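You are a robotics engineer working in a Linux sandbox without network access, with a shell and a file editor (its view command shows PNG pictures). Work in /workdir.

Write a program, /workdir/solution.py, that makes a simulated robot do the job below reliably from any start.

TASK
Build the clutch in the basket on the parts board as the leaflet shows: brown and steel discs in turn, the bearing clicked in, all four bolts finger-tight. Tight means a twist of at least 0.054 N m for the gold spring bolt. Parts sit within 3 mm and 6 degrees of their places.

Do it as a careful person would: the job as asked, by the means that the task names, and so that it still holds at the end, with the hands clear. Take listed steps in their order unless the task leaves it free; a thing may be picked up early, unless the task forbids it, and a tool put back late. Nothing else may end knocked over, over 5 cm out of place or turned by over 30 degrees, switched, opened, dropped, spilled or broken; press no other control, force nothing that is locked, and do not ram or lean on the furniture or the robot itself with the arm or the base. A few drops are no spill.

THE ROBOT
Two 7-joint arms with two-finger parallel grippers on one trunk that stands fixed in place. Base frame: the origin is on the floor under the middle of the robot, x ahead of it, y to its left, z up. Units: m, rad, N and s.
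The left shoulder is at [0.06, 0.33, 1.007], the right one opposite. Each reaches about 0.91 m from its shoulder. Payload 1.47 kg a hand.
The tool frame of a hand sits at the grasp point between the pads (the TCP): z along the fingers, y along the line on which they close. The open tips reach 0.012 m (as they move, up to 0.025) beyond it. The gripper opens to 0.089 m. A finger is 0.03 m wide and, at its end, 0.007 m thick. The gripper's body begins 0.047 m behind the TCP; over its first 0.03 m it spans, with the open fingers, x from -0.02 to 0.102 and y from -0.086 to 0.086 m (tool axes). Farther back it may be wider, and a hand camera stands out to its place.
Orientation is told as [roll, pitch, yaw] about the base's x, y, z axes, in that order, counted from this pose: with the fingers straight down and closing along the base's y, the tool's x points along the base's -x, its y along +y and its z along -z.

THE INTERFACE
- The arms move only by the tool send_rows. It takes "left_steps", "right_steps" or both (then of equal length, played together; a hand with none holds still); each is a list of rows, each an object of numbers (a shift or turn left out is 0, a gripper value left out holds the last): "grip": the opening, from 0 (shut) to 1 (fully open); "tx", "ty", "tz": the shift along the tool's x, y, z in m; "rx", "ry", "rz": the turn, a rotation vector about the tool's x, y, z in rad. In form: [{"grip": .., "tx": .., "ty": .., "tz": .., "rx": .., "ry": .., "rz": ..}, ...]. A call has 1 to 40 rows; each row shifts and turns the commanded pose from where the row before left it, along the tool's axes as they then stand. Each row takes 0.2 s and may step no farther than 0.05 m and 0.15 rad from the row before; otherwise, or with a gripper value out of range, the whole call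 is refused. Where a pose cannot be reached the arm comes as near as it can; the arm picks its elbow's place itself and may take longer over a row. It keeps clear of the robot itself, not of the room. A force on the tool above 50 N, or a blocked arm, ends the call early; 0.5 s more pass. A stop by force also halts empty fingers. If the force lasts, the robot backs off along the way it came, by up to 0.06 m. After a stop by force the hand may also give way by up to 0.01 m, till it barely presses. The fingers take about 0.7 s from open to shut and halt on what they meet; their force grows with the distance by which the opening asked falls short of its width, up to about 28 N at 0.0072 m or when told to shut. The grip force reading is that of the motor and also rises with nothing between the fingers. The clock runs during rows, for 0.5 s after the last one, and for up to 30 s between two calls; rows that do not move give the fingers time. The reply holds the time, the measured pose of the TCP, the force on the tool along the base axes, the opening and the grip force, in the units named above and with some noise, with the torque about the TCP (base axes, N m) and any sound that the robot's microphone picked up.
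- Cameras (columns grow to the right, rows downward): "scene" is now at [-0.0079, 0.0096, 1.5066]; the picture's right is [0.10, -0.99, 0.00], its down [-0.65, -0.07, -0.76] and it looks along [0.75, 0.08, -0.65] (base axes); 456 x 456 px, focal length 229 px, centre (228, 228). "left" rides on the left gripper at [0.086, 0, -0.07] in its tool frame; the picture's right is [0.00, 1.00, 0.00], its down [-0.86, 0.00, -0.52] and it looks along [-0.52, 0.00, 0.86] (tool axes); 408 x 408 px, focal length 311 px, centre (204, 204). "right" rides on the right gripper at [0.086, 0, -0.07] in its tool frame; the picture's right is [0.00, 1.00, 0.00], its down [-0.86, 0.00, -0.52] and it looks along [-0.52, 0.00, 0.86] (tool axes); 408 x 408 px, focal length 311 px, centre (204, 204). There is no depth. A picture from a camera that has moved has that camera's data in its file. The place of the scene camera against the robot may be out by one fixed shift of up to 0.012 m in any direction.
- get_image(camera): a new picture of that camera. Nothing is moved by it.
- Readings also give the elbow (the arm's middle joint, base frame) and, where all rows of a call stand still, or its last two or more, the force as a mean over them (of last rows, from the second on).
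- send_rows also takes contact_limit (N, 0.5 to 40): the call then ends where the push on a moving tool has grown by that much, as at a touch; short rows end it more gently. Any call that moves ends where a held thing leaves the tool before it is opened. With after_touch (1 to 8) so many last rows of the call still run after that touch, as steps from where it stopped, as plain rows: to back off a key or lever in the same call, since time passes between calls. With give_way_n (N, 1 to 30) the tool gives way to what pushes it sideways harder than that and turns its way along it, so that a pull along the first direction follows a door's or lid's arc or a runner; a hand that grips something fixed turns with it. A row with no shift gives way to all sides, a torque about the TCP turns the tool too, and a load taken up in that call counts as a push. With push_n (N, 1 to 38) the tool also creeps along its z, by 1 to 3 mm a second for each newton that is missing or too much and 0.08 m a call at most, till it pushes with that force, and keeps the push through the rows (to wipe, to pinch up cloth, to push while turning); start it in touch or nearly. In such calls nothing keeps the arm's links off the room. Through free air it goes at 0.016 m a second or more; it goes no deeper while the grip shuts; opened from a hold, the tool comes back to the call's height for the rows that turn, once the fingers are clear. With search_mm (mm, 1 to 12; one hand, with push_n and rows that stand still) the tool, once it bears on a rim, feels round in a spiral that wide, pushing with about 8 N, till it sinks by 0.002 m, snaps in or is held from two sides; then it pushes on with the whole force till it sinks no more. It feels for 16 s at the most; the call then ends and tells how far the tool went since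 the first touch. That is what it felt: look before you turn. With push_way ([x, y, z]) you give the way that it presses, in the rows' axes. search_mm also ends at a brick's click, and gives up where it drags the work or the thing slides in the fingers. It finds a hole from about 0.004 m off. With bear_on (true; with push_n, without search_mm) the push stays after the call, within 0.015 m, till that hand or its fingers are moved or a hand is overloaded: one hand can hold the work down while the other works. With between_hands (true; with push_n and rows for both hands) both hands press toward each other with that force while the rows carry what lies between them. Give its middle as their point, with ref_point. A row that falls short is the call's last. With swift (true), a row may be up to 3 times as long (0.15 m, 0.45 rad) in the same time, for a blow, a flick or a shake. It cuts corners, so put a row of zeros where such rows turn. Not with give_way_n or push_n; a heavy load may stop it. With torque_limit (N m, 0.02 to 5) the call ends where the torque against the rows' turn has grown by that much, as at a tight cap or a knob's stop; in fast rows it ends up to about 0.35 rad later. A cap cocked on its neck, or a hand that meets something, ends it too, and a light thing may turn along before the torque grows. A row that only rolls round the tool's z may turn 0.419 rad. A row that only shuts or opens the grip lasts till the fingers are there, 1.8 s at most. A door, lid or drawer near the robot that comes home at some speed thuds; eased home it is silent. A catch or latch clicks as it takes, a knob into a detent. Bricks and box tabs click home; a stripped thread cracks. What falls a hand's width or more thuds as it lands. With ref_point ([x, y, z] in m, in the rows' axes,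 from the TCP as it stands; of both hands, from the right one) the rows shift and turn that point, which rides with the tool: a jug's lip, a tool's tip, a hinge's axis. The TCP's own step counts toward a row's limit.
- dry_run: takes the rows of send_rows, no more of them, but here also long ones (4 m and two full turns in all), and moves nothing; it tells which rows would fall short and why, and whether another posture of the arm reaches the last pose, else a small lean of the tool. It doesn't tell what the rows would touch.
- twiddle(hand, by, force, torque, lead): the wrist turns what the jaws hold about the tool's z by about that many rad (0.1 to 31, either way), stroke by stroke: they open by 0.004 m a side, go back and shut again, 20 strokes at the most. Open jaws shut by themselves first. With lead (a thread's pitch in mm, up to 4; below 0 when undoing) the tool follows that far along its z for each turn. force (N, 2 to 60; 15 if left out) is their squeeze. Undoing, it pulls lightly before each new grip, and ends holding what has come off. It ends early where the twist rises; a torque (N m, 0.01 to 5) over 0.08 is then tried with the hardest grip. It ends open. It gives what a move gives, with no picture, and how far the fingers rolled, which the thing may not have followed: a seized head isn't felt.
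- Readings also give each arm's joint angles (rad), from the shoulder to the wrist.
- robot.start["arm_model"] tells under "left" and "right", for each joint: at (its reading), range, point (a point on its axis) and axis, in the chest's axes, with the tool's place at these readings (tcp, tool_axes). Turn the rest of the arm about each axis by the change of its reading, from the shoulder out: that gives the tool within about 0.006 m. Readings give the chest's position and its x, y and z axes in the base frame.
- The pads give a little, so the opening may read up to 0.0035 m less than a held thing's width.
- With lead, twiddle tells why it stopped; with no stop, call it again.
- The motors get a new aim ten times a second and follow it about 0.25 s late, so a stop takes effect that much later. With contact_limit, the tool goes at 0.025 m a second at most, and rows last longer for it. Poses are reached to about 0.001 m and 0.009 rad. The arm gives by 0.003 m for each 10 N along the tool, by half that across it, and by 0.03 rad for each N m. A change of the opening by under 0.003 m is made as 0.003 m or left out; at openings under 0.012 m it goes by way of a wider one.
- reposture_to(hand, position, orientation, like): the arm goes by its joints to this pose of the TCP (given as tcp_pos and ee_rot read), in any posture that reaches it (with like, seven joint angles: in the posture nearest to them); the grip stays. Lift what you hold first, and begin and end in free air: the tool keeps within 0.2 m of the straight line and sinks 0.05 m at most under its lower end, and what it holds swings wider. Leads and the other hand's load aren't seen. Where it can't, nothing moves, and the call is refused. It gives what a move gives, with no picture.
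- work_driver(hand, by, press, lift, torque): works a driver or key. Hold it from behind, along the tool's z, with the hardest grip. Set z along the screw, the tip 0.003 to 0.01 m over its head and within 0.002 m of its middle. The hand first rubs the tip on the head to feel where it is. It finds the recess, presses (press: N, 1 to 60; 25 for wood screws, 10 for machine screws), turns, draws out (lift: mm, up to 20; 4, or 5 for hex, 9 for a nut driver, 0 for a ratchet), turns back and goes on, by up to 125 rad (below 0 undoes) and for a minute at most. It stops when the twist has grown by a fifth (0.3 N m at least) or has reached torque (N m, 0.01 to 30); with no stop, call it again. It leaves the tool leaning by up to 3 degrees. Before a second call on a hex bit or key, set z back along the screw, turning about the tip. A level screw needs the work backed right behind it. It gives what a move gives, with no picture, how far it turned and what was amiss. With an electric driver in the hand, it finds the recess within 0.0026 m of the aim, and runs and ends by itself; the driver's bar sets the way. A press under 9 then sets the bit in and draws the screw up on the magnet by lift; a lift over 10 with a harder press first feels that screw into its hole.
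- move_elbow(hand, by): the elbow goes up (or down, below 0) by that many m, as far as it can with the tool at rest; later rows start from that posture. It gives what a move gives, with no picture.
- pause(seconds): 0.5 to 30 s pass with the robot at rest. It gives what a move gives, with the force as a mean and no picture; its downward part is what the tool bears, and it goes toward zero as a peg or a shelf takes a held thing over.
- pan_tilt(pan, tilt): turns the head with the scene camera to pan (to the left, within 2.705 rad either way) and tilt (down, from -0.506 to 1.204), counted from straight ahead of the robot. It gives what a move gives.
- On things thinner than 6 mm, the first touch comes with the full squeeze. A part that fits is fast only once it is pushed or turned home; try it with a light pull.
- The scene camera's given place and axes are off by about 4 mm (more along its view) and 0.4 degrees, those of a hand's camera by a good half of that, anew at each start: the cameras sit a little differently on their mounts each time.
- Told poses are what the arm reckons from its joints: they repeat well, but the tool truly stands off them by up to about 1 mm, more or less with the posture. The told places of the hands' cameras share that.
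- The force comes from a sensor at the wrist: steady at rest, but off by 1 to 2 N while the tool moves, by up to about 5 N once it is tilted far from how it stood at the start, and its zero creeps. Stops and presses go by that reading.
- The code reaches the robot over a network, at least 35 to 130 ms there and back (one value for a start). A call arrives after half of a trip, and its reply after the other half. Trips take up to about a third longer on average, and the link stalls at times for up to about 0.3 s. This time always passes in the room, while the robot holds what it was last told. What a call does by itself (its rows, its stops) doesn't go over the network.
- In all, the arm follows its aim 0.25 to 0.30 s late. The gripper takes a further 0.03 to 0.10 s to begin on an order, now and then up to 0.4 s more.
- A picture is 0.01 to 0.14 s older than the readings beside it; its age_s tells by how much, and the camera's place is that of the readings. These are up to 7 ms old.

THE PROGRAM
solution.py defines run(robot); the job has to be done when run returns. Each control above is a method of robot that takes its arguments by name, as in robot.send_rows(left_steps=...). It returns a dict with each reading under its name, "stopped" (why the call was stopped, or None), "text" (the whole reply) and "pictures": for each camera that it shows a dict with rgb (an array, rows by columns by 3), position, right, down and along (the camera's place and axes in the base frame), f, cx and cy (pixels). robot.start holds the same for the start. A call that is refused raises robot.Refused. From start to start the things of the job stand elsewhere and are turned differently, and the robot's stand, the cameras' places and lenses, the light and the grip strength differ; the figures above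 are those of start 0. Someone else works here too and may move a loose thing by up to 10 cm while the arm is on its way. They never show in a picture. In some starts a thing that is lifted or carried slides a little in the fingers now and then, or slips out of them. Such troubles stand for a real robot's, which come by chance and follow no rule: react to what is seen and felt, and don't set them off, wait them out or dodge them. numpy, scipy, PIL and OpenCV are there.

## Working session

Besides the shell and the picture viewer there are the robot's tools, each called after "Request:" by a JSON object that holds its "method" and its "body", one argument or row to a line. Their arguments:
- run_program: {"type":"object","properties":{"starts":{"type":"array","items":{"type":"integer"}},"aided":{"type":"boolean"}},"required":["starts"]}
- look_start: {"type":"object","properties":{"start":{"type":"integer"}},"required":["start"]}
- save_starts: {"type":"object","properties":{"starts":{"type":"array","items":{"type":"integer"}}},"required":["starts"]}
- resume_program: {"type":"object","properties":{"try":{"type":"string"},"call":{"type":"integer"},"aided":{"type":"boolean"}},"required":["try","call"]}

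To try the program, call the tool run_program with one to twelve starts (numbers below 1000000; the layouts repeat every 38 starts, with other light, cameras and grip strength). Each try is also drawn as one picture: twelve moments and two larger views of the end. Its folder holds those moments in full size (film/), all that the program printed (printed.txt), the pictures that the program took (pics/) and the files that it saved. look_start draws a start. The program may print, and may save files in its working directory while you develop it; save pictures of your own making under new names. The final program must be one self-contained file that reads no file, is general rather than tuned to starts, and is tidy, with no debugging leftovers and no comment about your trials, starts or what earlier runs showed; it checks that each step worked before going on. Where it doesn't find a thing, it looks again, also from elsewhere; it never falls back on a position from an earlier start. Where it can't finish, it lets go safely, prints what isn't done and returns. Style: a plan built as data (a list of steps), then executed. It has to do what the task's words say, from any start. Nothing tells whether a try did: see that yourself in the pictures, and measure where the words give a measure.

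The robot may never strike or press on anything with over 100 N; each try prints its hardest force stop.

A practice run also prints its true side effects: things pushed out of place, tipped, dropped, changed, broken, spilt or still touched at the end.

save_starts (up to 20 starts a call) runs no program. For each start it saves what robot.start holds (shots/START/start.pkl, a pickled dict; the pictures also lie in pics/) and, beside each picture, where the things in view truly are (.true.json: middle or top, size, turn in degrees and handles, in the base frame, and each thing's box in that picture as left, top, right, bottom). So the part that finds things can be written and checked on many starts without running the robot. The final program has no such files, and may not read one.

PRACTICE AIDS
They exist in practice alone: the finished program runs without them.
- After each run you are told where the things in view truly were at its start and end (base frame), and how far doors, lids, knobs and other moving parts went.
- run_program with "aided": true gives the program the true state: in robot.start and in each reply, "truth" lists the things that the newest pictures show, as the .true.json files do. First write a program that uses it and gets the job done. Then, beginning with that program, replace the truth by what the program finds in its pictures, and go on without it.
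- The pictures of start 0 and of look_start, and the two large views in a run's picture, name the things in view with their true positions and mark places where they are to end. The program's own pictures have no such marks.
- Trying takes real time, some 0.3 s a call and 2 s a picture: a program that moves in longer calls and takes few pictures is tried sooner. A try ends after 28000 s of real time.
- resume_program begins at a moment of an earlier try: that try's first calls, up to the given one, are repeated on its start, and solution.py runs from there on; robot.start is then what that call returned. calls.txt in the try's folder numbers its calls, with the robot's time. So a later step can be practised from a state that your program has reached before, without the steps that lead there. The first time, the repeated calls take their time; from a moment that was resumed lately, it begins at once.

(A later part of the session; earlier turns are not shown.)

Request:
{"method": "run_program", "body": {
  "starts": [1901,1903,1904,1905,1908,1909,1914,1915,1918,1919,1920,1921],
  "aided": true
}}

```text
start 1901: the program ran to its end; ended at 2061 s after 1216 calls; force stops 0; side effects: cl bolt on the floor; picture: runs/039_start1901/film.png
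truly, at the start (base frame, m): brown friction disc middle [0.507, 0.398, 0.81], turned -90.0 degrees; steel clutch disc middle [0.651, 0.398, 0.805], turned -90.0 degrees; brown friction disc middle [0.543, 0.398, 0.81], turned -90.0 degrees; steel clutch disc middle [0.687, 0.398, 0.805], turned -90.0 degrees; brown friction disc middle [0.579, 0.398, 0.81], turned -90.0 degrees; steel clutch disc middle [0.723, 0.398, 0.805], turned -90.0 degrees; brown friction disc middle [0.615, 0.398, 0.81], turned -90.0 degrees; four-cup pressure plate middle [0.705, 0.009, 0.765], turned -111.0 degrees; red clutch spring middle [0.551, -0.047, 0.766], turned -162.0 degrees; red clutch spring middle [0.503, -0.058, 0.766], turned -127.0 degrees; red clutch spring middle [0.51, -0.171, 0.754], turned -32.0 degrees; black lifter pin middle [0.694, -0.182, 0.75], turned -60.0 degrees; gold spring bolt middle [0.506, 0.132, 0.763], turned 120.0 degrees; gold spring bolt middle [0.464, 0.027, 0.751], turned -125.0 degrees; gold spring bolt middle [0.761, -0.103, 0.751], turned -23.0 degrees; blue release bearing middle [0.563, -0.185, 0.744], turned -15.0 degrees
truly, at the end (base frame, m): brown friction disc middle [0.507, 0.398, 0.81], turned -90.0 degrees; steel clutch disc middle [0.651, 0.398, 0.806], turned -90.0 degrees; brown friction disc middle [0.543, 0.398, 0.81], turned -90.0 degrees; steel clutch disc middle [0.687, 0.398, 0.806], turned -90.0 degrees; brown friction disc middle [0.579, 0.398, 0.81], turned -90.0 degrees; steel clutch disc middle [0.723, 0.398, 0.806], turned -90.0 degrees; brown friction disc middle [0.615, 0.398, 0.81], turned -90.0 degrees; four-cup pressure plate middle [0.626, 0.191, 0.791], turned 1.0 degrees; red clutch spring middle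 [0.608, 0.171, 0.794], turned -116.0 degrees; red clutch spring middle [0.645, 0.211, 0.794], turned 84.0 degrees; red clutch spring middle [0.606, 0.21, 0.794], turned -170.0 degrees; red clutch spring middle [0.646, 0.172, 0.794], turned -32.0 degrees; black lifter pin middle [0.627, 0.191, 0.807], turned -166.0 degrees; gold spring bolt middle [0.607, 0.171, 0.814], turned -72.0 degrees; gold spring bolt middle [0.645, 0.21, 0.814], turned -105.0 degrees; gold spring bolt middle [0.645, 0.172, 0.814], turned -14.0 degrees
23 lifter pin  c1213 t2054  -0.9 g14.0 T1.5 g14.0 T-2.8 -12.9 g14.0 T50.5 -45.7 g0.0 T63.0 | [ 0.8 -0.  -0.1] t0 y-166

start 1903: the program ran to its end; ended at 557 s after 392 calls; force stops 0; side effects: none; picture: runs/039_start1903/film.png
truly, at the start (base frame, m): brown friction disc middle [0.457, 0.198, 0.81], turned -90.0 degrees; steel clutch disc middle [0.601, 0.198, 0.805], turned -90.0 degrees; brown friction disc middle [0.493, 0.198, 0.81], turned -90.0 degrees; steel clutch disc middle [0.637, 0.198, 0.805], turned -90.0 degrees; brown friction disc middle [0.529, 0.198, 0.81], turned -90.0 degrees; steel clutch disc middle [0.673, 0.198, 0.805], turned -90.0 degrees; brown friction disc middle [0.565, 0.198, 0.81], turned -90.0 degrees; four-cup pressure plate middle [0.676, -0.181, 0.765], turned -80.0 degrees; red clutch spring middle [0.471, -0.062, 0.766], turned 154.0 degrees; red clutch spring middle [0.476, -0.111, 0.766], turned 130.0 degrees; red clutch spring middle [0.699, -0.069, 0.766], turned -150.0 degrees; red clutch spring middle [0.676, -0.31, 0.766], turned -85.0 degrees; black lifter pin middle [0.582, -0.319, 0.761], turned -180.0 degrees; gold spring bolt middle [0.409, -0.121, 0.751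], turned 103.0 degrees; gold spring bolt middle [0.432, -0.278, 0.763], turned -177.0 degrees; gold spring bolt middle [0.444, -0.008, 0.763], turned -9.0 degrees
truly, at the end (base frame, m): brown friction disc middle [0.457, 0.198, 0.81], turned -90.0 degrees; steel clutch disc middle [0.601, 0.198, 0.805], turned -90.0 degrees; brown friction disc middle [0.493, 0.198, 0.81], turned -90.0 degrees; steel clutch disc middle [0.637, 0.198, 0.805], turned -90.0 degrees; brown friction disc middle [0.529, 0.198, 0.81], turned -90.0 degrees; steel clutch disc middle [0.673, 0.198, 0.805], turned -90.0 degrees; brown friction disc middle [0.565, 0.198, 0.81], turned -90.0 degrees; four-cup pressure plate middle [0.623, -0.101, 0.778], turned -147.0 degrees; red clutch spring middle [0.471, -0.062, 0.766], turned 154.0 degrees; red clutch spring middle [0.476, -0.111, 0.766], turned 130.0 degrees; red clutch spring middle [0.699, -0.069, 0.766], turned -150.0 degrees; red clutch spring middle [0.676, -0.31, 0.766], turned -85.0 degrees; black lifter pin middle [0.582, -0.319, 0.761], turned -180.0 degrees; gold spring bolt middle [0.409, -0.121, 0.751], turned 103.0 degrees; gold spring bolt middle [0.444, -0.008, 0.763], turned -9.0 degrees; clutch basket with hub middle [0.575, -0.01, 0.782], turned -90.0 degrees
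8 pressure plate FAILED c392 t556  -16.8 g32.6 |

start 1904: the program ran to its end; ended at 635 s after 396 calls; force stops 0; side effects: none; picture: runs/039_start1904/film.png
truly, at the start (base frame, m): brown friction disc middle [0.457, 0.298, 0.81], turned -90.0 degrees; steel clutch disc middle [0.601, 0.298, 0.805], turned -90.0 degrees; brown friction disc middle [0.493, 0.298, 0.81], turned -90.0 degrees; steel clutch disc middle [0.637, 0.298, 0.805], turned -90.0 degrees; brown friction disc middle [0.529, 0.298, 0.81], turned -90.0 degrees; steel clutch disc middle [0.673, 0.298, 0.805], turned -90.0 degrees; brown friction disc middle [0.565, 0.298, 0.81], turned -90.0 degrees; four-cup pressure plate middle [0.667, -0.065, 0.765], turned -167.0 degrees; red clutch spring middle [0.398, 0.009, 0.754], turned -145.0 degrees; red clutch spring middle [0.43, 0.069, 0.766], turned 104.0 degrees; red clutch spring middle [0.553, -0.173, 0.766], turned -56.0 degrees; red clutch spring middle [0.569, -0.225, 0.766], turned -36.0 degrees; black lifter pin middle [0.585, -0.258, 0.761], turned 19.0 degrees; gold spring bolt middle [0.682, -0.163, 0.763], turned 0.0 degrees; gold spring bolt middle [0.467, 0.114, 0.763], turned 8.0 degrees; gold spring bolt middle [0.434, -0.075, 0.763], turned -117.0 degrees
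truly, at the end (base frame, m): brown friction disc middle [0.457, 0.298, 0.81], turned -90.0 degrees; steel clutch disc middle [0.601, 0.298, 0.805], turned -90.0 degrees; brown friction disc middle [0.493, 0.298, 0.81], turned -90.0 degrees; steel clutch disc middle [0.637, 0.298, 0.805], turned -90.0 degrees; brown friction disc middle [0.529, 0.298, 0.81], turned -90.0 degrees; steel clutch disc middle [0.673, 0.298, 0.805], turned -90.0 degrees; brown friction disc middle [0.565, 0.298, 0.81], turned -90.0 degrees; four-cup pressure plate middle [0.621, 0.001, 0.779], turned 132.0 degrees; red clutch spring middle [0.398, 0.009, 0.754], turned -145.0 degrees; red clutch spring middle [0.43, 0.069, 0.766], turned 104.0 degrees; red clutch spring middle [0.553, -0.173, 0.766], turned -55.0 degrees; red clutch spring middle [0.569, -0.225, 0.766], turned -36.0 degrees; gold spring bolt middle [0.467, 0.114, 0.763], turned 8.0 degrees; clutch basket with hub middle [0.575, 0.09, 0.782], turned -90.0 degrees; clutch parts board middle [0.565, 0.06, 0.758], turned -90.0 degrees; clutch leaflet middle [0.886, 0.03, 0.873], turned -85.0 degrees
8 pressure plate FAILED c396 t634  -17.7 g33.1 |

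start 1905: the program ran to its end; ended at 2454 s after 1488 calls; force stops 0; side effects: none; picture: runs/039_start1905/film.png
truly, at the start (base frame, m): brown friction disc middle [0.507, 0.198, 0.81], turned -90.0 degrees; steel clutch disc middle [0.651, 0.198, 0.805], turned -90.0 degrees; brown friction disc middle [0.543, 0.198, 0.81], turned -90.0 degrees; steel clutch disc middle [0.687, 0.198, 0.805], turned -90.0 degrees; brown friction disc middle [0.579, 0.198, 0.81], turned -90.0 degrees; steel clutch disc middle [0.723, 0.198, 0.805], turned -90.0 degrees; brown friction disc middle [0.615, 0.198, 0.81], turned -90.0 degrees; four-cup pressure plate middle [0.671, -0.178, 0.765], turned 89.0 degrees; red clutch spring middle [0.5, -0.119, 0.766], turned -177.0 degrees; red clutch spring middle [0.783, -0.079, 0.749], turned 92.0 degrees; red clutch spring middle [0.512, -0.025, 0.766], turned -165.0 degrees; red clutch spring middle [0.712, -0.383, 0.754], turned 58.0 degrees; black lifter pin middle [0.522, -0.354, 0.761], turned 88.0 degrees; gold spring bolt middle [0.574, -0.256, 0.763], turned -96.0 degrees; gold spring bolt middle [0.77, -0.26, 0.751], turned 36.0 degrees; gold spring bolt middle [0.47, -0.22, 0.751], turned 51.0 degrees
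truly, at the end (base frame, m): brown friction disc middle [0.507, 0.198, 0.81], turned -90.0 degrees; steel clutch disc middle [0.651, 0.198, 0.806], turned -90.0 degrees; brown friction disc middle [0.543, 0.198, 0.81], turned -90.0 degrees; steel clutch disc middle [0.687, 0.198, 0.806], turned -90.0 degrees; brown friction disc middle [0.579, 0.198, 0.81], turned -90.0 degrees; steel clutch disc middle [0.723, 0.198, 0.806], turned -90.0 degrees; brown friction disc middle [0.615, 0.198, 0.81], turned -90.0 degrees; four-cup pressure plate middle [0.626, -0.01, 0.791], turned 0.0 degrees; red clutch spring middle [0.645, -0.03, 0.794], turned -178.0 degrees; red clutch spring middle [0.606, -0.029, 0.794], turned -99.0 degrees; red clutch spring middle [0.645, 0.009, 0.794], turned 76.0 degrees; blue release bearing middle [0.626, -0.01, 0.802], turned 133.0 degrees
pin  c1485 t2444  -8.9 g14.1 -9.8 g13.4 T-2.6 -10.0 g13.4 T-2.5 -11.2 g13.4 T-1.2 -10.5 g13.4 T-2.0 -10.7 g13.4 T-1.5 -10.2 g13.4 T-2.4 -11.0 g13.4 |

start 1908: the program ran to its end; ended at 714 s after 464 calls; force stops 0; side effects: none; picture: runs/039_start1908/film.png
truly, at the start (base frame, m): brown friction disc middle [0.457, 0.298, 0.81], turned -90.0 degrees; steel clutch disc middle [0.601, 0.298, 0.805], turned -90.0 degrees; brown friction disc middle [0.493, 0.298, 0.81], turned -90.0 degrees; steel clutch disc middle [0.637, 0.298, 0.805], turned -90.0 degrees; brown friction disc middle [0.529, 0.298, 0.81], turned -90.0 degrees; steel clutch disc middle [0.673, 0.298, 0.805], turned -90.0 degrees; brown friction disc middle [0.565, 0.298, 0.81], turned -90.0 degrees; four-cup pressure plate middle [0.548, -0.106, 0.765], turned 173.0 degrees; red clutch spring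 middle [0.4, -0.079, 0.754], turned -16.0 degrees; red clutch spring middle [0.427, 0.133, 0.766], turned -149.0 degrees; red clutch spring middle [0.445, -0.172, 0.766], turned -40.0 degrees; red clutch spring middle [0.692, -0.221, 0.766], turned -127.0 degrees; black lifter pin middle [0.405, -0.263, 0.75], turned -136.0 degrees; gold spring bolt middle [0.731, -0.164, 0.751], turned -113.0 degrees; gold spring bolt middle [0.432, 0.007, 0.763], turned -6.0 degrees; gold spring bolt middle [0.697, -0.004, 0.763], turned 106.0 degrees
truly, at the end (base frame, m): brown friction disc middle [0.457, 0.298, 0.81], turned -90.0 degrees; steel clutch disc middle [0.601, 0.298, 0.805], turned -90.0 degrees; brown friction disc middle [0.493, 0.298, 0.81], turned -90.0 degrees; steel clutch disc middle [0.637, 0.298, 0.805], turned -90.0 degrees; brown friction disc middle [0.529, 0.298, 0.81], turned -90.0 degrees; steel clutch disc middle [0.673, 0.298, 0.805], turned -90.0 degrees; brown friction disc middle [0.565, 0.298, 0.81], turned -90.0 degrees; four-cup pressure plate middle [0.582, -0.013, 0.78], turned -145.0 degrees; red clutch spring middle [0.427, 0.133, 0.766], turned -149.0 degrees; gold spring bolt middle [0.697, -0.004, 0.763], turned 106.0 degrees; clutch basket with hub middle [0.575, 0.09, 0.782], turned -90.0 degrees; clutch parts board middle [0.565, 0.06, 0.758], turned -90.0 degrees; clutch leaflet middle [0.864, 0.081, 0.873], turned -92.0 degrees
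8 pressure plate FAILED c464 t713  -17.6 g33.3 |

start 1909: the program ran to its end; ended at 698 s after 430 calls; force stops 0; side effects: none; picture: runs/039_start1909/film.png
truly, at the start (base frame, m): brown friction disc middle [0.457, 0.248, 0.81], turned -90.0 degrees; steel clutch disc middle [0.601, 0.248, 0.805], turned -90.0 degrees; brown friction disc middle [0.493, 0.248, 0.81], turned -90.0 degrees; steel clutch disc middle [0.637, 0.248, 0.805], turned -90.0 degrees; brown friction disc middle [0.529, 0.248, 0.81], turned -90.0 degrees; steel clutch disc middle [0.673, 0.248, 0.805], turned -90.0 degrees; brown friction disc middle [0.565, 0.248, 0.81], turned -90.0 degrees; four-cup pressure plate middle [0.635, -0.14, 0.765], turned -90.0 degrees; red clutch spring middle [0.678, 0.098, 0.766], turned -169.0 degrees; red clutch spring middle [0.599, -0.055, 0.766], turned 133.0 degrees; red clutch spring middle [0.672, 0.047, 0.766], turned -155.0 degrees; red clutch spring middle [0.693, -0.296, 0.766], turned 32.0 degrees; black lifter pin middle [0.647, -0.296, 0.761], turned 10.0 degrees; gold spring bolt middle [0.699, -0.02, 0.763], turned -126.0 degrees; gold spring bolt middle [0.396, 0.043, 0.751], turned -63.0 degrees; gold spring bolt middle [0.441, 0.064, 0.763], turned -123.0 degrees
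truly, at the end (base frame, m): brown friction disc middle [0.457, 0.248, 0.81], turned -90.0 degrees; steel clutch disc middle [0.601, 0.248, 0.805], turned -90.0 degrees; brown friction disc middle [0.493, 0.248, 0.81], turned -90.0 degrees; steel clutch disc middle [0.637, 0.248, 0.805], turned -90.0 degrees; brown friction disc middle [0.529, 0.248, 0.81], turned -90.0 degrees; steel clutch disc middle [0.673, 0.248, 0.805], turned -90.0 degrees; brown friction disc middle [0.565, 0.248, 0.81], turned -90.0 degrees; four-cup pressure plate middle [0.699, -0.076, 0.765], turned -118.0 degrees; red clutch spring middle [0.678, 0.098, 0.766], turned -169.0 degrees; red clutch spring middle [0.597, -0.054, 0.766], turned 131.0 degrees; red clutch spring middle [0.672, 0.047, 0.766], turned -155.0 degrees; gold spring bolt middle [0.726, 0.014, 0.751], turned 12.0 degrees; gold spring bolt middle [0.396, 0.043, 0.751], turned -63.0 degrees; gold spring bolt middle [0.441, 0.064, 0.763], turned -123.0 degrees; clutch basket with hub middle [0.575, 0.04, 0.782], turned -90.0 degrees; clutch parts board middle [0.565, 0.01, 0.758], turned -90.0 degrees
8 pressure plate FAILED c430 t697  -17.7 g32.4 |

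start 1914: the program ran to its end; ended at 563 s after 372 calls; force stops 0; side effects: none; picture: runs/039_start1914/film.png
truly, at the start (base frame, m): brown friction disc middle [0.507, 0.198, 0.81], turned -90.0 degrees; steel clutch disc middle [0.651, 0.198, 0.805], turned -90.0 degrees; brown friction disc middle [0.543, 0.198, 0.81], turned -90.0 degrees; steel clutch disc middle [0.687, 0.198, 0.805], turned -90.0 degrees; brown friction disc middle [0.579, 0.198, 0.81], turned -90.0 degrees; steel clutch disc middle [0.723, 0.198, 0.805], turned -90.0 degrees; brown friction disc middle [0.615, 0.198, 0.81], turned -90.0 degrees; four-cup pressure plate middle [0.685, -0.19, 0.765], turned -90.0 degrees; red clutch spring middle [0.777, -0.008, 0.754], turned -40.0 degrees; red clutch spring middle [0.771, -0.158, 0.754], turned -7.0 degrees; red clutch spring middle [0.496, -0.261, 0.766], turned -28.0 degrees; red clutch spring middle [0.771, -0.367, 0.749], turned 57.0 degrees; black lifter pin middle [0.528, -0.368, 0.75], turned 129.0 degrees; gold spring bolt middle [0.482, -0.131, 0.763], turned -13.0 degrees; gold spring bolt middle [0.586, -0.164, 0.763], turned -17.0 degrees; gold spring bolt middle [0.738, -0.108, 0.763], turned -103.0 degrees
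truly, at the end (base frame, m): brown friction disc middle [0.507, 0.198, 0.81], turned -90.0 degrees; steel clutch disc middle [0.651, 0.198, 0.805], turned -90.0 degrees; brown friction disc middle [0.543, 0.198, 0.81], turned -90.0 degrees; steel clutch disc middle [0.687, 0.198, 0.805], turned -90.0 degrees; brown friction disc middle [0.579, 0.198, 0.81], turned -90.0 degrees; steel clutch disc middle [0.723, 0.198, 0.805], turned -90.0 degrees; brown friction disc middle [0.615, 0.198, 0.81], turned -90.0 degrees; four-cup pressure plate middle [0.666, -0.248, 0.765], turned -88.0 degrees; red clutch spring middle [0.771, -0.158, 0.754], turned -7.0 degrees; red clutch spring middle [0.496, -0.261, 0.766], turned -28.0 degrees; red clutch spring middle [0.771, -0.367, 0.749], turned 57.0 degrees; black lifter pin middle [0.528, -0.368, 0.75], turned 129.0 degrees; gold spring bolt middle [0.482, -0.131, 0.763], turned -13.0 degrees; gold spring bolt middle [0.586, -0.164, 0.763], turned -17.0 degrees; gold spring bolt middle [0.738, -0.108, 0.763], turned -103.0 degrees; gold spring bolt middle [0.645, -0.32, 0.763], turned 117.0 degrees
8 pressure plate FAILED c372 t563  |

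start 1915: the program ran to its end; ended at 2364 s after 1517 calls; force stops 0; side effects: none; picture: runs/039_start1915/film.png
truly, at the start (base frame, m): brown friction disc middle [0.457, 0.198, 0.81], turned -90.0 degrees; steel clutch disc middle [0.601, 0.198, 0.805], turned -90.0 degrees; brown friction disc middle [0.493, 0.198, 0.81], turned -90.0 degrees; steel clutch disc middle [0.637, 0.198, 0.805], turned -90.0 degrees; brown friction disc middle [0.529, 0.198, 0.81], turned -90.0 degrees; steel clutch disc middle [0.673, 0.198, 0.805], turned -90.0 degrees; brown friction disc middle [0.565, 0.198, 0.81], turned -90.0 degrees; four-cup pressure plate middle [0.657, -0.2, 0.765], turned -95.0 degrees; red clutch spring middle [0.479, -0.005, 0.766], turned -56.0 degrees; red clutch spring middle [0.397, -0.031, 0.749], turned 90.0 degrees; red clutch spring middle [0.514, -0.293, 0.766], turned -32.0 degrees; red clutch spring middle [0.73, -0.312, 0.749], turned -87.0 degrees; black lifter pin middle [0.557, -0.319, 0.761], turned 162.0 degrees; gold spring bolt middle [0.435, 0.036, 0.763], turned -63.0 degrees; gold spring bolt middle [0.671, 0.01, 0.763], turned -145.0 degrees; gold spring bolt middle [0.439, -0.18, 0.763], turned -4.0 degrees
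truly, at the end (base frame, m): brown friction disc middle [0.457, 0.198, 0.81], turned -90.0 degrees; steel clutch disc middle [0.601, 0.198, 0.805], turned -90.0 degrees; brown friction disc middle [0.493, 0.198, 0.81], turned -90.0 degrees; steel clutch disc middle [0.637, 0.198, 0.805], turned -90.0 degrees; brown friction disc middle [0.529, 0.198, 0.81], turned -90.0 degrees; steel clutch disc middle [0.673, 0.198, 0.805], turned -90.0 degrees; brown friction disc middle [0.565, 0.198, 0.81], turned -90.0 degrees; four-cup pressure plate middle [0.576, -0.009, 0.791], turned -90.0 degrees; gold spring bolt middle [0.595, 0.01, 0.814], turned -4.0 degrees
pin  c1513 t2350  -10.0 g13.6 T-2.5 -10.8 g13.9 T-1.6 -11.1 g13.9 -10.8 g13.9 T-1.6 -10.5 g13.9 T-2.3 -10.3 g13.9 T-1.8 -10.8 g13.9 T-2.1 -11.0 g13 |

start 1918: the program ran to its end; ended at 771 s after 451 calls; force stops 0; side effects: none; picture: runs/039_start1918/film.png
truly, at the start (base frame, m): brown friction disc middle [0.507, 0.348, 0.81], turned -90.0 degrees; steel clutch disc middle [0.651, 0.348, 0.805], turned -90.0 degrees; brown friction disc middle [0.543, 0.348, 0.81], turned -90.0 degrees; steel clutch disc middle [0.687, 0.348, 0.805], turned -90.0 degrees; brown friction disc middle [0.579, 0.348, 0.81], turned -90.0 degrees; steel clutch disc middle [0.723, 0.348, 0.805], turned -90.0 degrees; brown friction disc middle [0.615, 0.348, 0.81], turned -90.0 degrees; four-cup pressure plate middle [0.685, -0.04, 0.765], turned -90.0 degrees; red clutch spring middle [0.727, 0.045, 0.766], turned 10.0 degrees; red clutch spring middle [0.483, 0.041, 0.766], turned 176.0 degrees; red clutch spring middle [0.455, -0.078, 0.749], turned -87.0 degrees; red clutch spring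 middle [0.689, -0.166, 0.766], turned -23.0 degrees; black lifter pin middle [0.706, -0.22, 0.75], turned 163.0 degrees; gold spring bolt middle [0.624, 0.039, 0.763], turned 99.0 degrees; gold spring bolt middle [0.77, -0.108, 0.751], turned 180.0 degrees; gold spring bolt middle [0.5, 0.12, 0.763], turned 11.0 degrees
truly, at the end (base frame, m): brown friction disc middle [0.507, 0.348, 0.81], turned -90.0 degrees; steel clutch disc middle [0.651, 0.348, 0.805], turned -90.0 degrees; brown friction disc middle [0.543, 0.348, 0.81], turned -90.0 degrees; steel clutch disc middle [0.687, 0.348, 0.805], turned -90.0 degrees; brown friction disc middle [0.579, 0.348, 0.81], turned -90.0 degrees; steel clutch disc middle [0.723, 0.348, 0.805], turned -90.0 degrees; brown friction disc middle [0.615, 0.348, 0.81], turned -90.0 degrees; four-cup pressure plate middle [0.662, 0.031, 0.766], turned -3.0 degrees; red clutch spring middle [0.726, 0.134, 0.766], turned 0.0 degrees; red clutch spring middle [0.483, 0.041, 0.766], turned 176.0 degrees; red clutch spring middle [0.455, -0.078, 0.749], turned -87.0 degrees; gold spring bolt middle [0.6, 0.057, 0.762], turned -11.0 degrees; gold spring bolt middle [0.5, 0.12, 0.763], turned 11.0 degrees; clutch basket with hub middle [0.625, 0.14, 0.782], turned -90.0 degrees; clutch parts board middle [0.615, 0.11, 0.758], turned -90.0 degrees; clutch leaflet middle [0.93, 0.14, 0.873], turned -89.0 degrees
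8 pressure plate FAILED c451 t770  -20.4 g33.1 |

start 1919: the program ran to its end; ended at 2737 s after 1632 calls; force stops 0; side effects: none; picture: runs/039_start1919/film.png
truly, at the start (base frame, m): brown friction disc middle [0.507, 0.298, 0.81], turned -90.0 degrees; steel clutch disc middle [0.651, 0.298, 0.805], turned -90.0 degrees; brown friction disc middle [0.543, 0.298, 0.81], turned -90.0 degrees; steel clutch disc middle [0.687, 0.298, 0.805], turned -90.0 degrees; brown friction disc middle [0.579, 0.298, 0.81], turned -90.0 degrees; steel clutch disc middle [0.723, 0.298, 0.805], turned -90.0 degrees; brown friction disc middle [0.615, 0.298, 0.81], turned -90.0 degrees; four-cup pressure plate middle [0.704, -0.088, 0.765], turned -176.0 degrees; red clutch spring middle [0.782, 0.084, 0.749], turned -92.0 degrees; red clutch spring middle [0.526, 0.143, 0.766], turned 111.0 degrees; red clutch spring middle [0.488, -0.084, 0.766], turned 145.0 degrees; red clutch spring middle [0.623, -0.28, 0.754], turned 141.0 degrees; black lifter pin middle [0.694, -0.273, 0.747], turned 0.0 degrees; gold spring bolt middle [0.718, 0.114, 0.763], turned 60.0 degrees; gold spring bolt middle [0.735, 0.004, 0.763], turned -165.0 degrees; gold spring bolt middle [0.449, 0.08, 0.751], turned 19.0 degrees
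truly, at the end (base frame, m): brown friction disc middle [0.507, 0.298, 0.81], turned -90.0 degrees; steel clutch disc middle [0.651, 0.298, 0.806], turned -90.0 degrees; brown friction disc middle [0.543, 0.298, 0.81], turned -90.0 degrees; steel clutch disc middle [0.687, 0.298, 0.806], turned -90.0 degrees; brown friction disc middle [0.579, 0.298, 0.81], turned -90.0 degrees; steel clutch disc middle [0.723, 0.298, 0.806], turned -90.0 degrees; brown friction disc middle [0.615, 0.298, 0.81], turned -90.0 degrees; four-cup pressure plate middle [0.624, 0.091, 0.791], turned -90.0 degrees; gold spring bolt middle [0.606, 0.109, 0.814], turned -112.0 degrees
pin  c1629 t2726  T-12.5 g14.0 T-0.5 g14.0 T6.7 T-1.2 g20.6 T5.9 T-1.1 g19.2 T6.2 T-1.0 g13.6 T6.6 T-1.2 g18.9 T6.6 T-0.8 g13.6 T6.4 T-1.1 g18.9 T6 |

start 1920: the program ran to its end; ended at 2722 s after 1638 calls; force stops 0; side effects: none; picture: runs/039_start1920/film.png
truly, at the start (base frame, m): brown friction disc middle [0.507, 0.298, 0.81], turned -90.0 degrees; steel clutch disc middle [0.651, 0.298, 0.805], turned -90.0 degrees; brown friction disc middle [0.543, 0.298, 0.81], turned -90.0 degrees; steel clutch disc middle [0.687, 0.298, 0.805], turned -90.0 degrees; brown friction disc middle [0.579, 0.298, 0.81], turned -90.0 degrees; steel clutch disc middle [0.723, 0.298, 0.805], turned -90.0 degrees; brown friction disc middle [0.615, 0.298, 0.81], turned -90.0 degrees; four-cup pressure plate middle [0.693, -0.096, 0.765], turned 16.0 degrees; red clutch spring middle [0.487, 0.17, 0.766], turned 179.0 degrees; red clutch spring middle [0.482, 0.041, 0.766], turned 8.0 degrees; red clutch spring middle [0.518, 0.036, 0.766], turned 1.0 degrees; red clutch spring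 middle [0.517, -0.276, 0.754], turned 72.0 degrees; black lifter pin middle [0.627, -0.22, 0.761], turned -57.0 degrees; gold spring bolt middle [0.449, -0.043, 0.751], turned -2.0 degrees; gold spring bolt middle [0.761, 0.049, 0.751], turned 79.0 degrees; gold spring bolt middle [0.532, 0.127, 0.763], turned -46.0 degrees
truly, at the end (base frame, m): brown friction disc middle [0.507, 0.298, 0.81], turned -90.0 degrees; steel clutch disc middle [0.651, 0.298, 0.806], turned -90.0 degrees; brown friction disc middle [0.543, 0.298, 0.81], turned -90.0 degrees; steel clutch disc middle [0.687, 0.298, 0.806], turned -90.0 degrees; brown friction disc middle [0.579, 0.298, 0.81], turned -90.0 degrees; steel clutch disc middle [0.723, 0.298, 0.806], turned -90.0 degrees; brown friction disc middle [0.615, 0.298, 0.81], turned -90.0 degrees; four-cup pressure plate middle [0.627, 0.09, 0.791], turned -90.0 degrees; black lifter pin middle [0.486, 0.161, 0.759], turned -7.0 degrees
pin  c1635 t2715  -12.5 g14.0 -1.2 g20.5 T4.8 T-2.1 g21.3 T5.4 T1.4 g20.8 T5.5 T-2.3 g20.8 T5.7 T-2.2 g20.8 T5.4 T-2.2 g21.3 T5.7 T-2.1 g20.8 T5.8  |

start 1921: the program ran to its end; ended at 3559 s after 2074 calls; force stops 0; side effects: none; picture: runs/039_start1921/film.png
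truly, at the start (base frame, m): brown friction disc middle [0.457, 0.298, 0.81], turned -90.0 degrees; steel clutch disc middle [0.601, 0.298, 0.805], turned -90.0 degrees; brown friction disc middle [0.493, 0.298, 0.81], turned -90.0 degrees; steel clutch disc middle [0.637, 0.298, 0.805], turned -90.0 degrees; brown friction disc middle [0.529, 0.298, 0.81], turned -90.0 degrees; steel clutch disc middle [0.673, 0.298, 0.805], turned -90.0 degrees; brown friction disc middle [0.565, 0.298, 0.81], turned -90.0 degrees; four-cup pressure plate middle [0.635, -0.09, 0.765], turned -90.0 degrees; red clutch spring middle [0.699, -0.01, 0.766], turned 125.0 degrees; red clutch spring middle [0.745, -0.185, 0.754], turned 43.0 degrees; red clutch spring middle [0.437, -0.012, 0.766], turned -15.0 degrees; red clutch spring middle [0.618, -0.249, 0.766], turned -8.0 degrees; black lifter pin middle [0.725, -0.194, 0.747], turned 86.0 degrees; gold spring bolt middle [0.47, 0.104, 0.763], turned -92.0 degrees; gold spring bolt middle [0.529, -0.193, 0.763], turned 2.0 degrees; gold spring bolt middle [0.402, -0.133, 0.751], turned -59.0 degrees
truly, at the end (base frame, m): brown friction disc middle [0.458, 0.299, 0.81], turned -90.0 degrees; steel clutch disc middle [0.602, 0.299, 0.805], turned -90.0 degrees; brown friction disc middle [0.494, 0.299, 0.81], turned -90.0 degrees; steel clutch disc middle [0.638, 0.299, 0.805], turned -90.0 degrees; brown friction disc middle [0.53, 0.299, 0.81], turned -90.0 degrees; steel clutch disc middle [0.674, 0.299, 0.805], turned -90.0 degrees; brown friction disc middle [0.566, 0.299, 0.81], turned -90.0 degrees; four-cup pressure plate middle [0.577, 0.091, 0.791], turned -90.0 degrees
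pin  c2073 t3553  --14.2 g14.0 T5.1 --2.2 g19.1 T5.8 T-1.9 g19.1 T-2.0 g19.1 T4.1 --2.2 g18.9 T4.0 T-2.0 g19.1 T4.0 --2.1 g19.1 T4.9 T-2.1 g19.1 T4 |
```

```bash
cd /workdir && ls && wc -l src/* && ls runs | tail -30 && cat dev/x5.py && cat dev.sh build.sh
```

```text
build.sh
dev
dev.sh
mk.sh
pics
runs
sheet.py
shots
show.py
show2.py
solution.py
src
start0
t1.py
t10.py
t11.py
t12.py
t13.py
t14.py
t15.py
t16.py
t17.py
t2.py
t3.py
t4.py
t5.py
t6.py
t7.py
t8.py
t9.py
tri.py
v
   123 src/a_geometry.py
   224 src/b_things.py
   353 src/c_arm.py
   147 src/d_pictures.py
   169 src/e_edges.py
   218 src/f_parts.py
   137 src/f_rings.py
   251 src/g_grips.py
   221 src/h_eyes.py
   432 src/i_work.py
    54 src/j_plan.py
  2329 total
036_start20
036_start3
037_start1140
037_start1150
037_start1153
037_start1172
038_start1902
038_start1906
038_start1907
038_start1911
038_start1912
038_start1916
038_start1917
038_start1924
038_start1927
038_start1928
038_start1934
038_start1936
039_start1901
039_start1903
039_start1904
039_start1905
039_start1908
039_start1909
039_start1914
039_start1915
039_start1918
039_start1919
039_start1920
039_start1921
# forced drops of small parts
DROP = dict(rows=None); CHOICES = [2, 4, 6, 8, 10, 12, 14, 16, 18, 21]
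_send = Arm.send
def send(self, rows, **o):
    if DROP["rows"] is not None and self.load and "grip" not in rows[0] and not o:
        if DROP["rows"] < len(rows):
            n = DROP["rows"]; rows = [dict(r) for r in rows[:n + 2]]; rows[n]["grip"] = (self.width + 0.008) / FULL_OPENING; DROP["rows"] = None
            _send(self, rows); self.aim = self.tool
            if self.load: self.bench.note_lost(self.load.kind, Part(self.load.kind, self.tool @ self.load.pose).middle); self.load = None
            raise Setback("forced drop at %s" % _where(self.bench, self.tool))
        DROP["rows"] -= len(rows)
    return _send(self, rows, **o)
Arm.send = send
def flip_bearing(f):
    for _ in range(5):
        part = f.find(BEARING)
        if tilt_of(part.pose) > 170 * DEG: return
        room = f.bench.heights(without=part); spot = f.bench.free_spots(BEARING, room)[0]
        goal = room.resting(BEARING, along_axis(spot, -Z, BEARING))
        move = Planner(f.arms, f.bench, part).next_move(goal, 3 * MM)
        f.take(part, move); f.put_down(move.arm, move.end, goal if move.settled is None else move.settled)
_find = Worker.find
def find(self, kind):
    n = len(LOG); p = _find(self, kind)
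    T = [(norm(np.array(t["centre"]) - p.middle), t) for t in TRUTH.get("now") or [] if KINDS.get(t["name"]) is kind]
    if STATE.get("dropped"):
        d, t = min(T, key=lambda x: x[0]) if T else (0.999, dict(tilt=-1))
        print("   found", kind.name, _where(self.bench, p.pose), "after", len(LOG) - n, "#%d" % n, "err %.1f tilt %d/%d" % (d / MM, tilt_of(p.pose) / DEG, t["tilt"]))
    return p
Worker.find = find
KINDS={'red clutch spring':SPRING,'gold spring bolt':BOLT,'black lifter pin':PIN,'blue release bearing':BEARING,'four-cup pressure plate':PLATE}
_attempt = attempt
def attempt(f, step):
    rng = np.random.default_rng(int(abs(f.readings["left_joint angles"][0] + f.readings["right_joint angles"][0]) * 1e6) % 99991); DROP["rows"] = None; STATE["dropped"] = False
    if step.kind is PLATE: f.bench.fitted.append(Part(BROWN, shift(z=STACK_FLOOR)))
    if step.name == "bearing" and rng.random() < 0.35:
        try: flip_bearing(f); print("  flipped"); STATE["dropped"] = True
        except Exception as e: print("  flip failed", e); f.make_safe()
    elif step.name in ("pressure plate", "bearing", "spring 2", "spring 4", "bolt 2", "bolt 4", "lifter pin"):
        DROP["rows"] = int(rng.choice(CHOICES)); STATE["dropped"] = True
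    ok = _attempt(f, step)
    if not ok and step.kind is not PLATE and step.kind: print("  GAVE UP", step.name); return True
    return ok
#!/bin/bash
# dev.sh "python settings" [try step] : builds src + harness; with try/step embeds that state and prints the call number
cd /workdir; echo "$1" > /tmp/settings.py
if [ -n "$2" ]; then python3 - "$2" "$3" >> /tmp/settings.py <<'PY'
import sys,pickle,base64
b=pickle.load(open(f'/workdir/runs/{sys.argv[1]}/data.pkl','rb'))['states'][int(sys.argv[2])]
print('RESUME=%r; FIRST=%s'%(base64.b64encode(b),sys.argv[2])); print('call',pickle.loads(b)['calls'],file=sys.stderr)
PY
fi
./build.sh dev/h.py /tmp/settings.py; python3 -c "exec(open('solution.py').read())" && wc -l solution.py
#!/bin/bash
# build.sh [extra files]: concatenates src/*.py (+ extras) into solution.py
cd /workdir; cat src/[a-z]_*.py "$@" > solution.py; python -c "import ast;ast.parse(open('/workdir/solution.py').read())"
```

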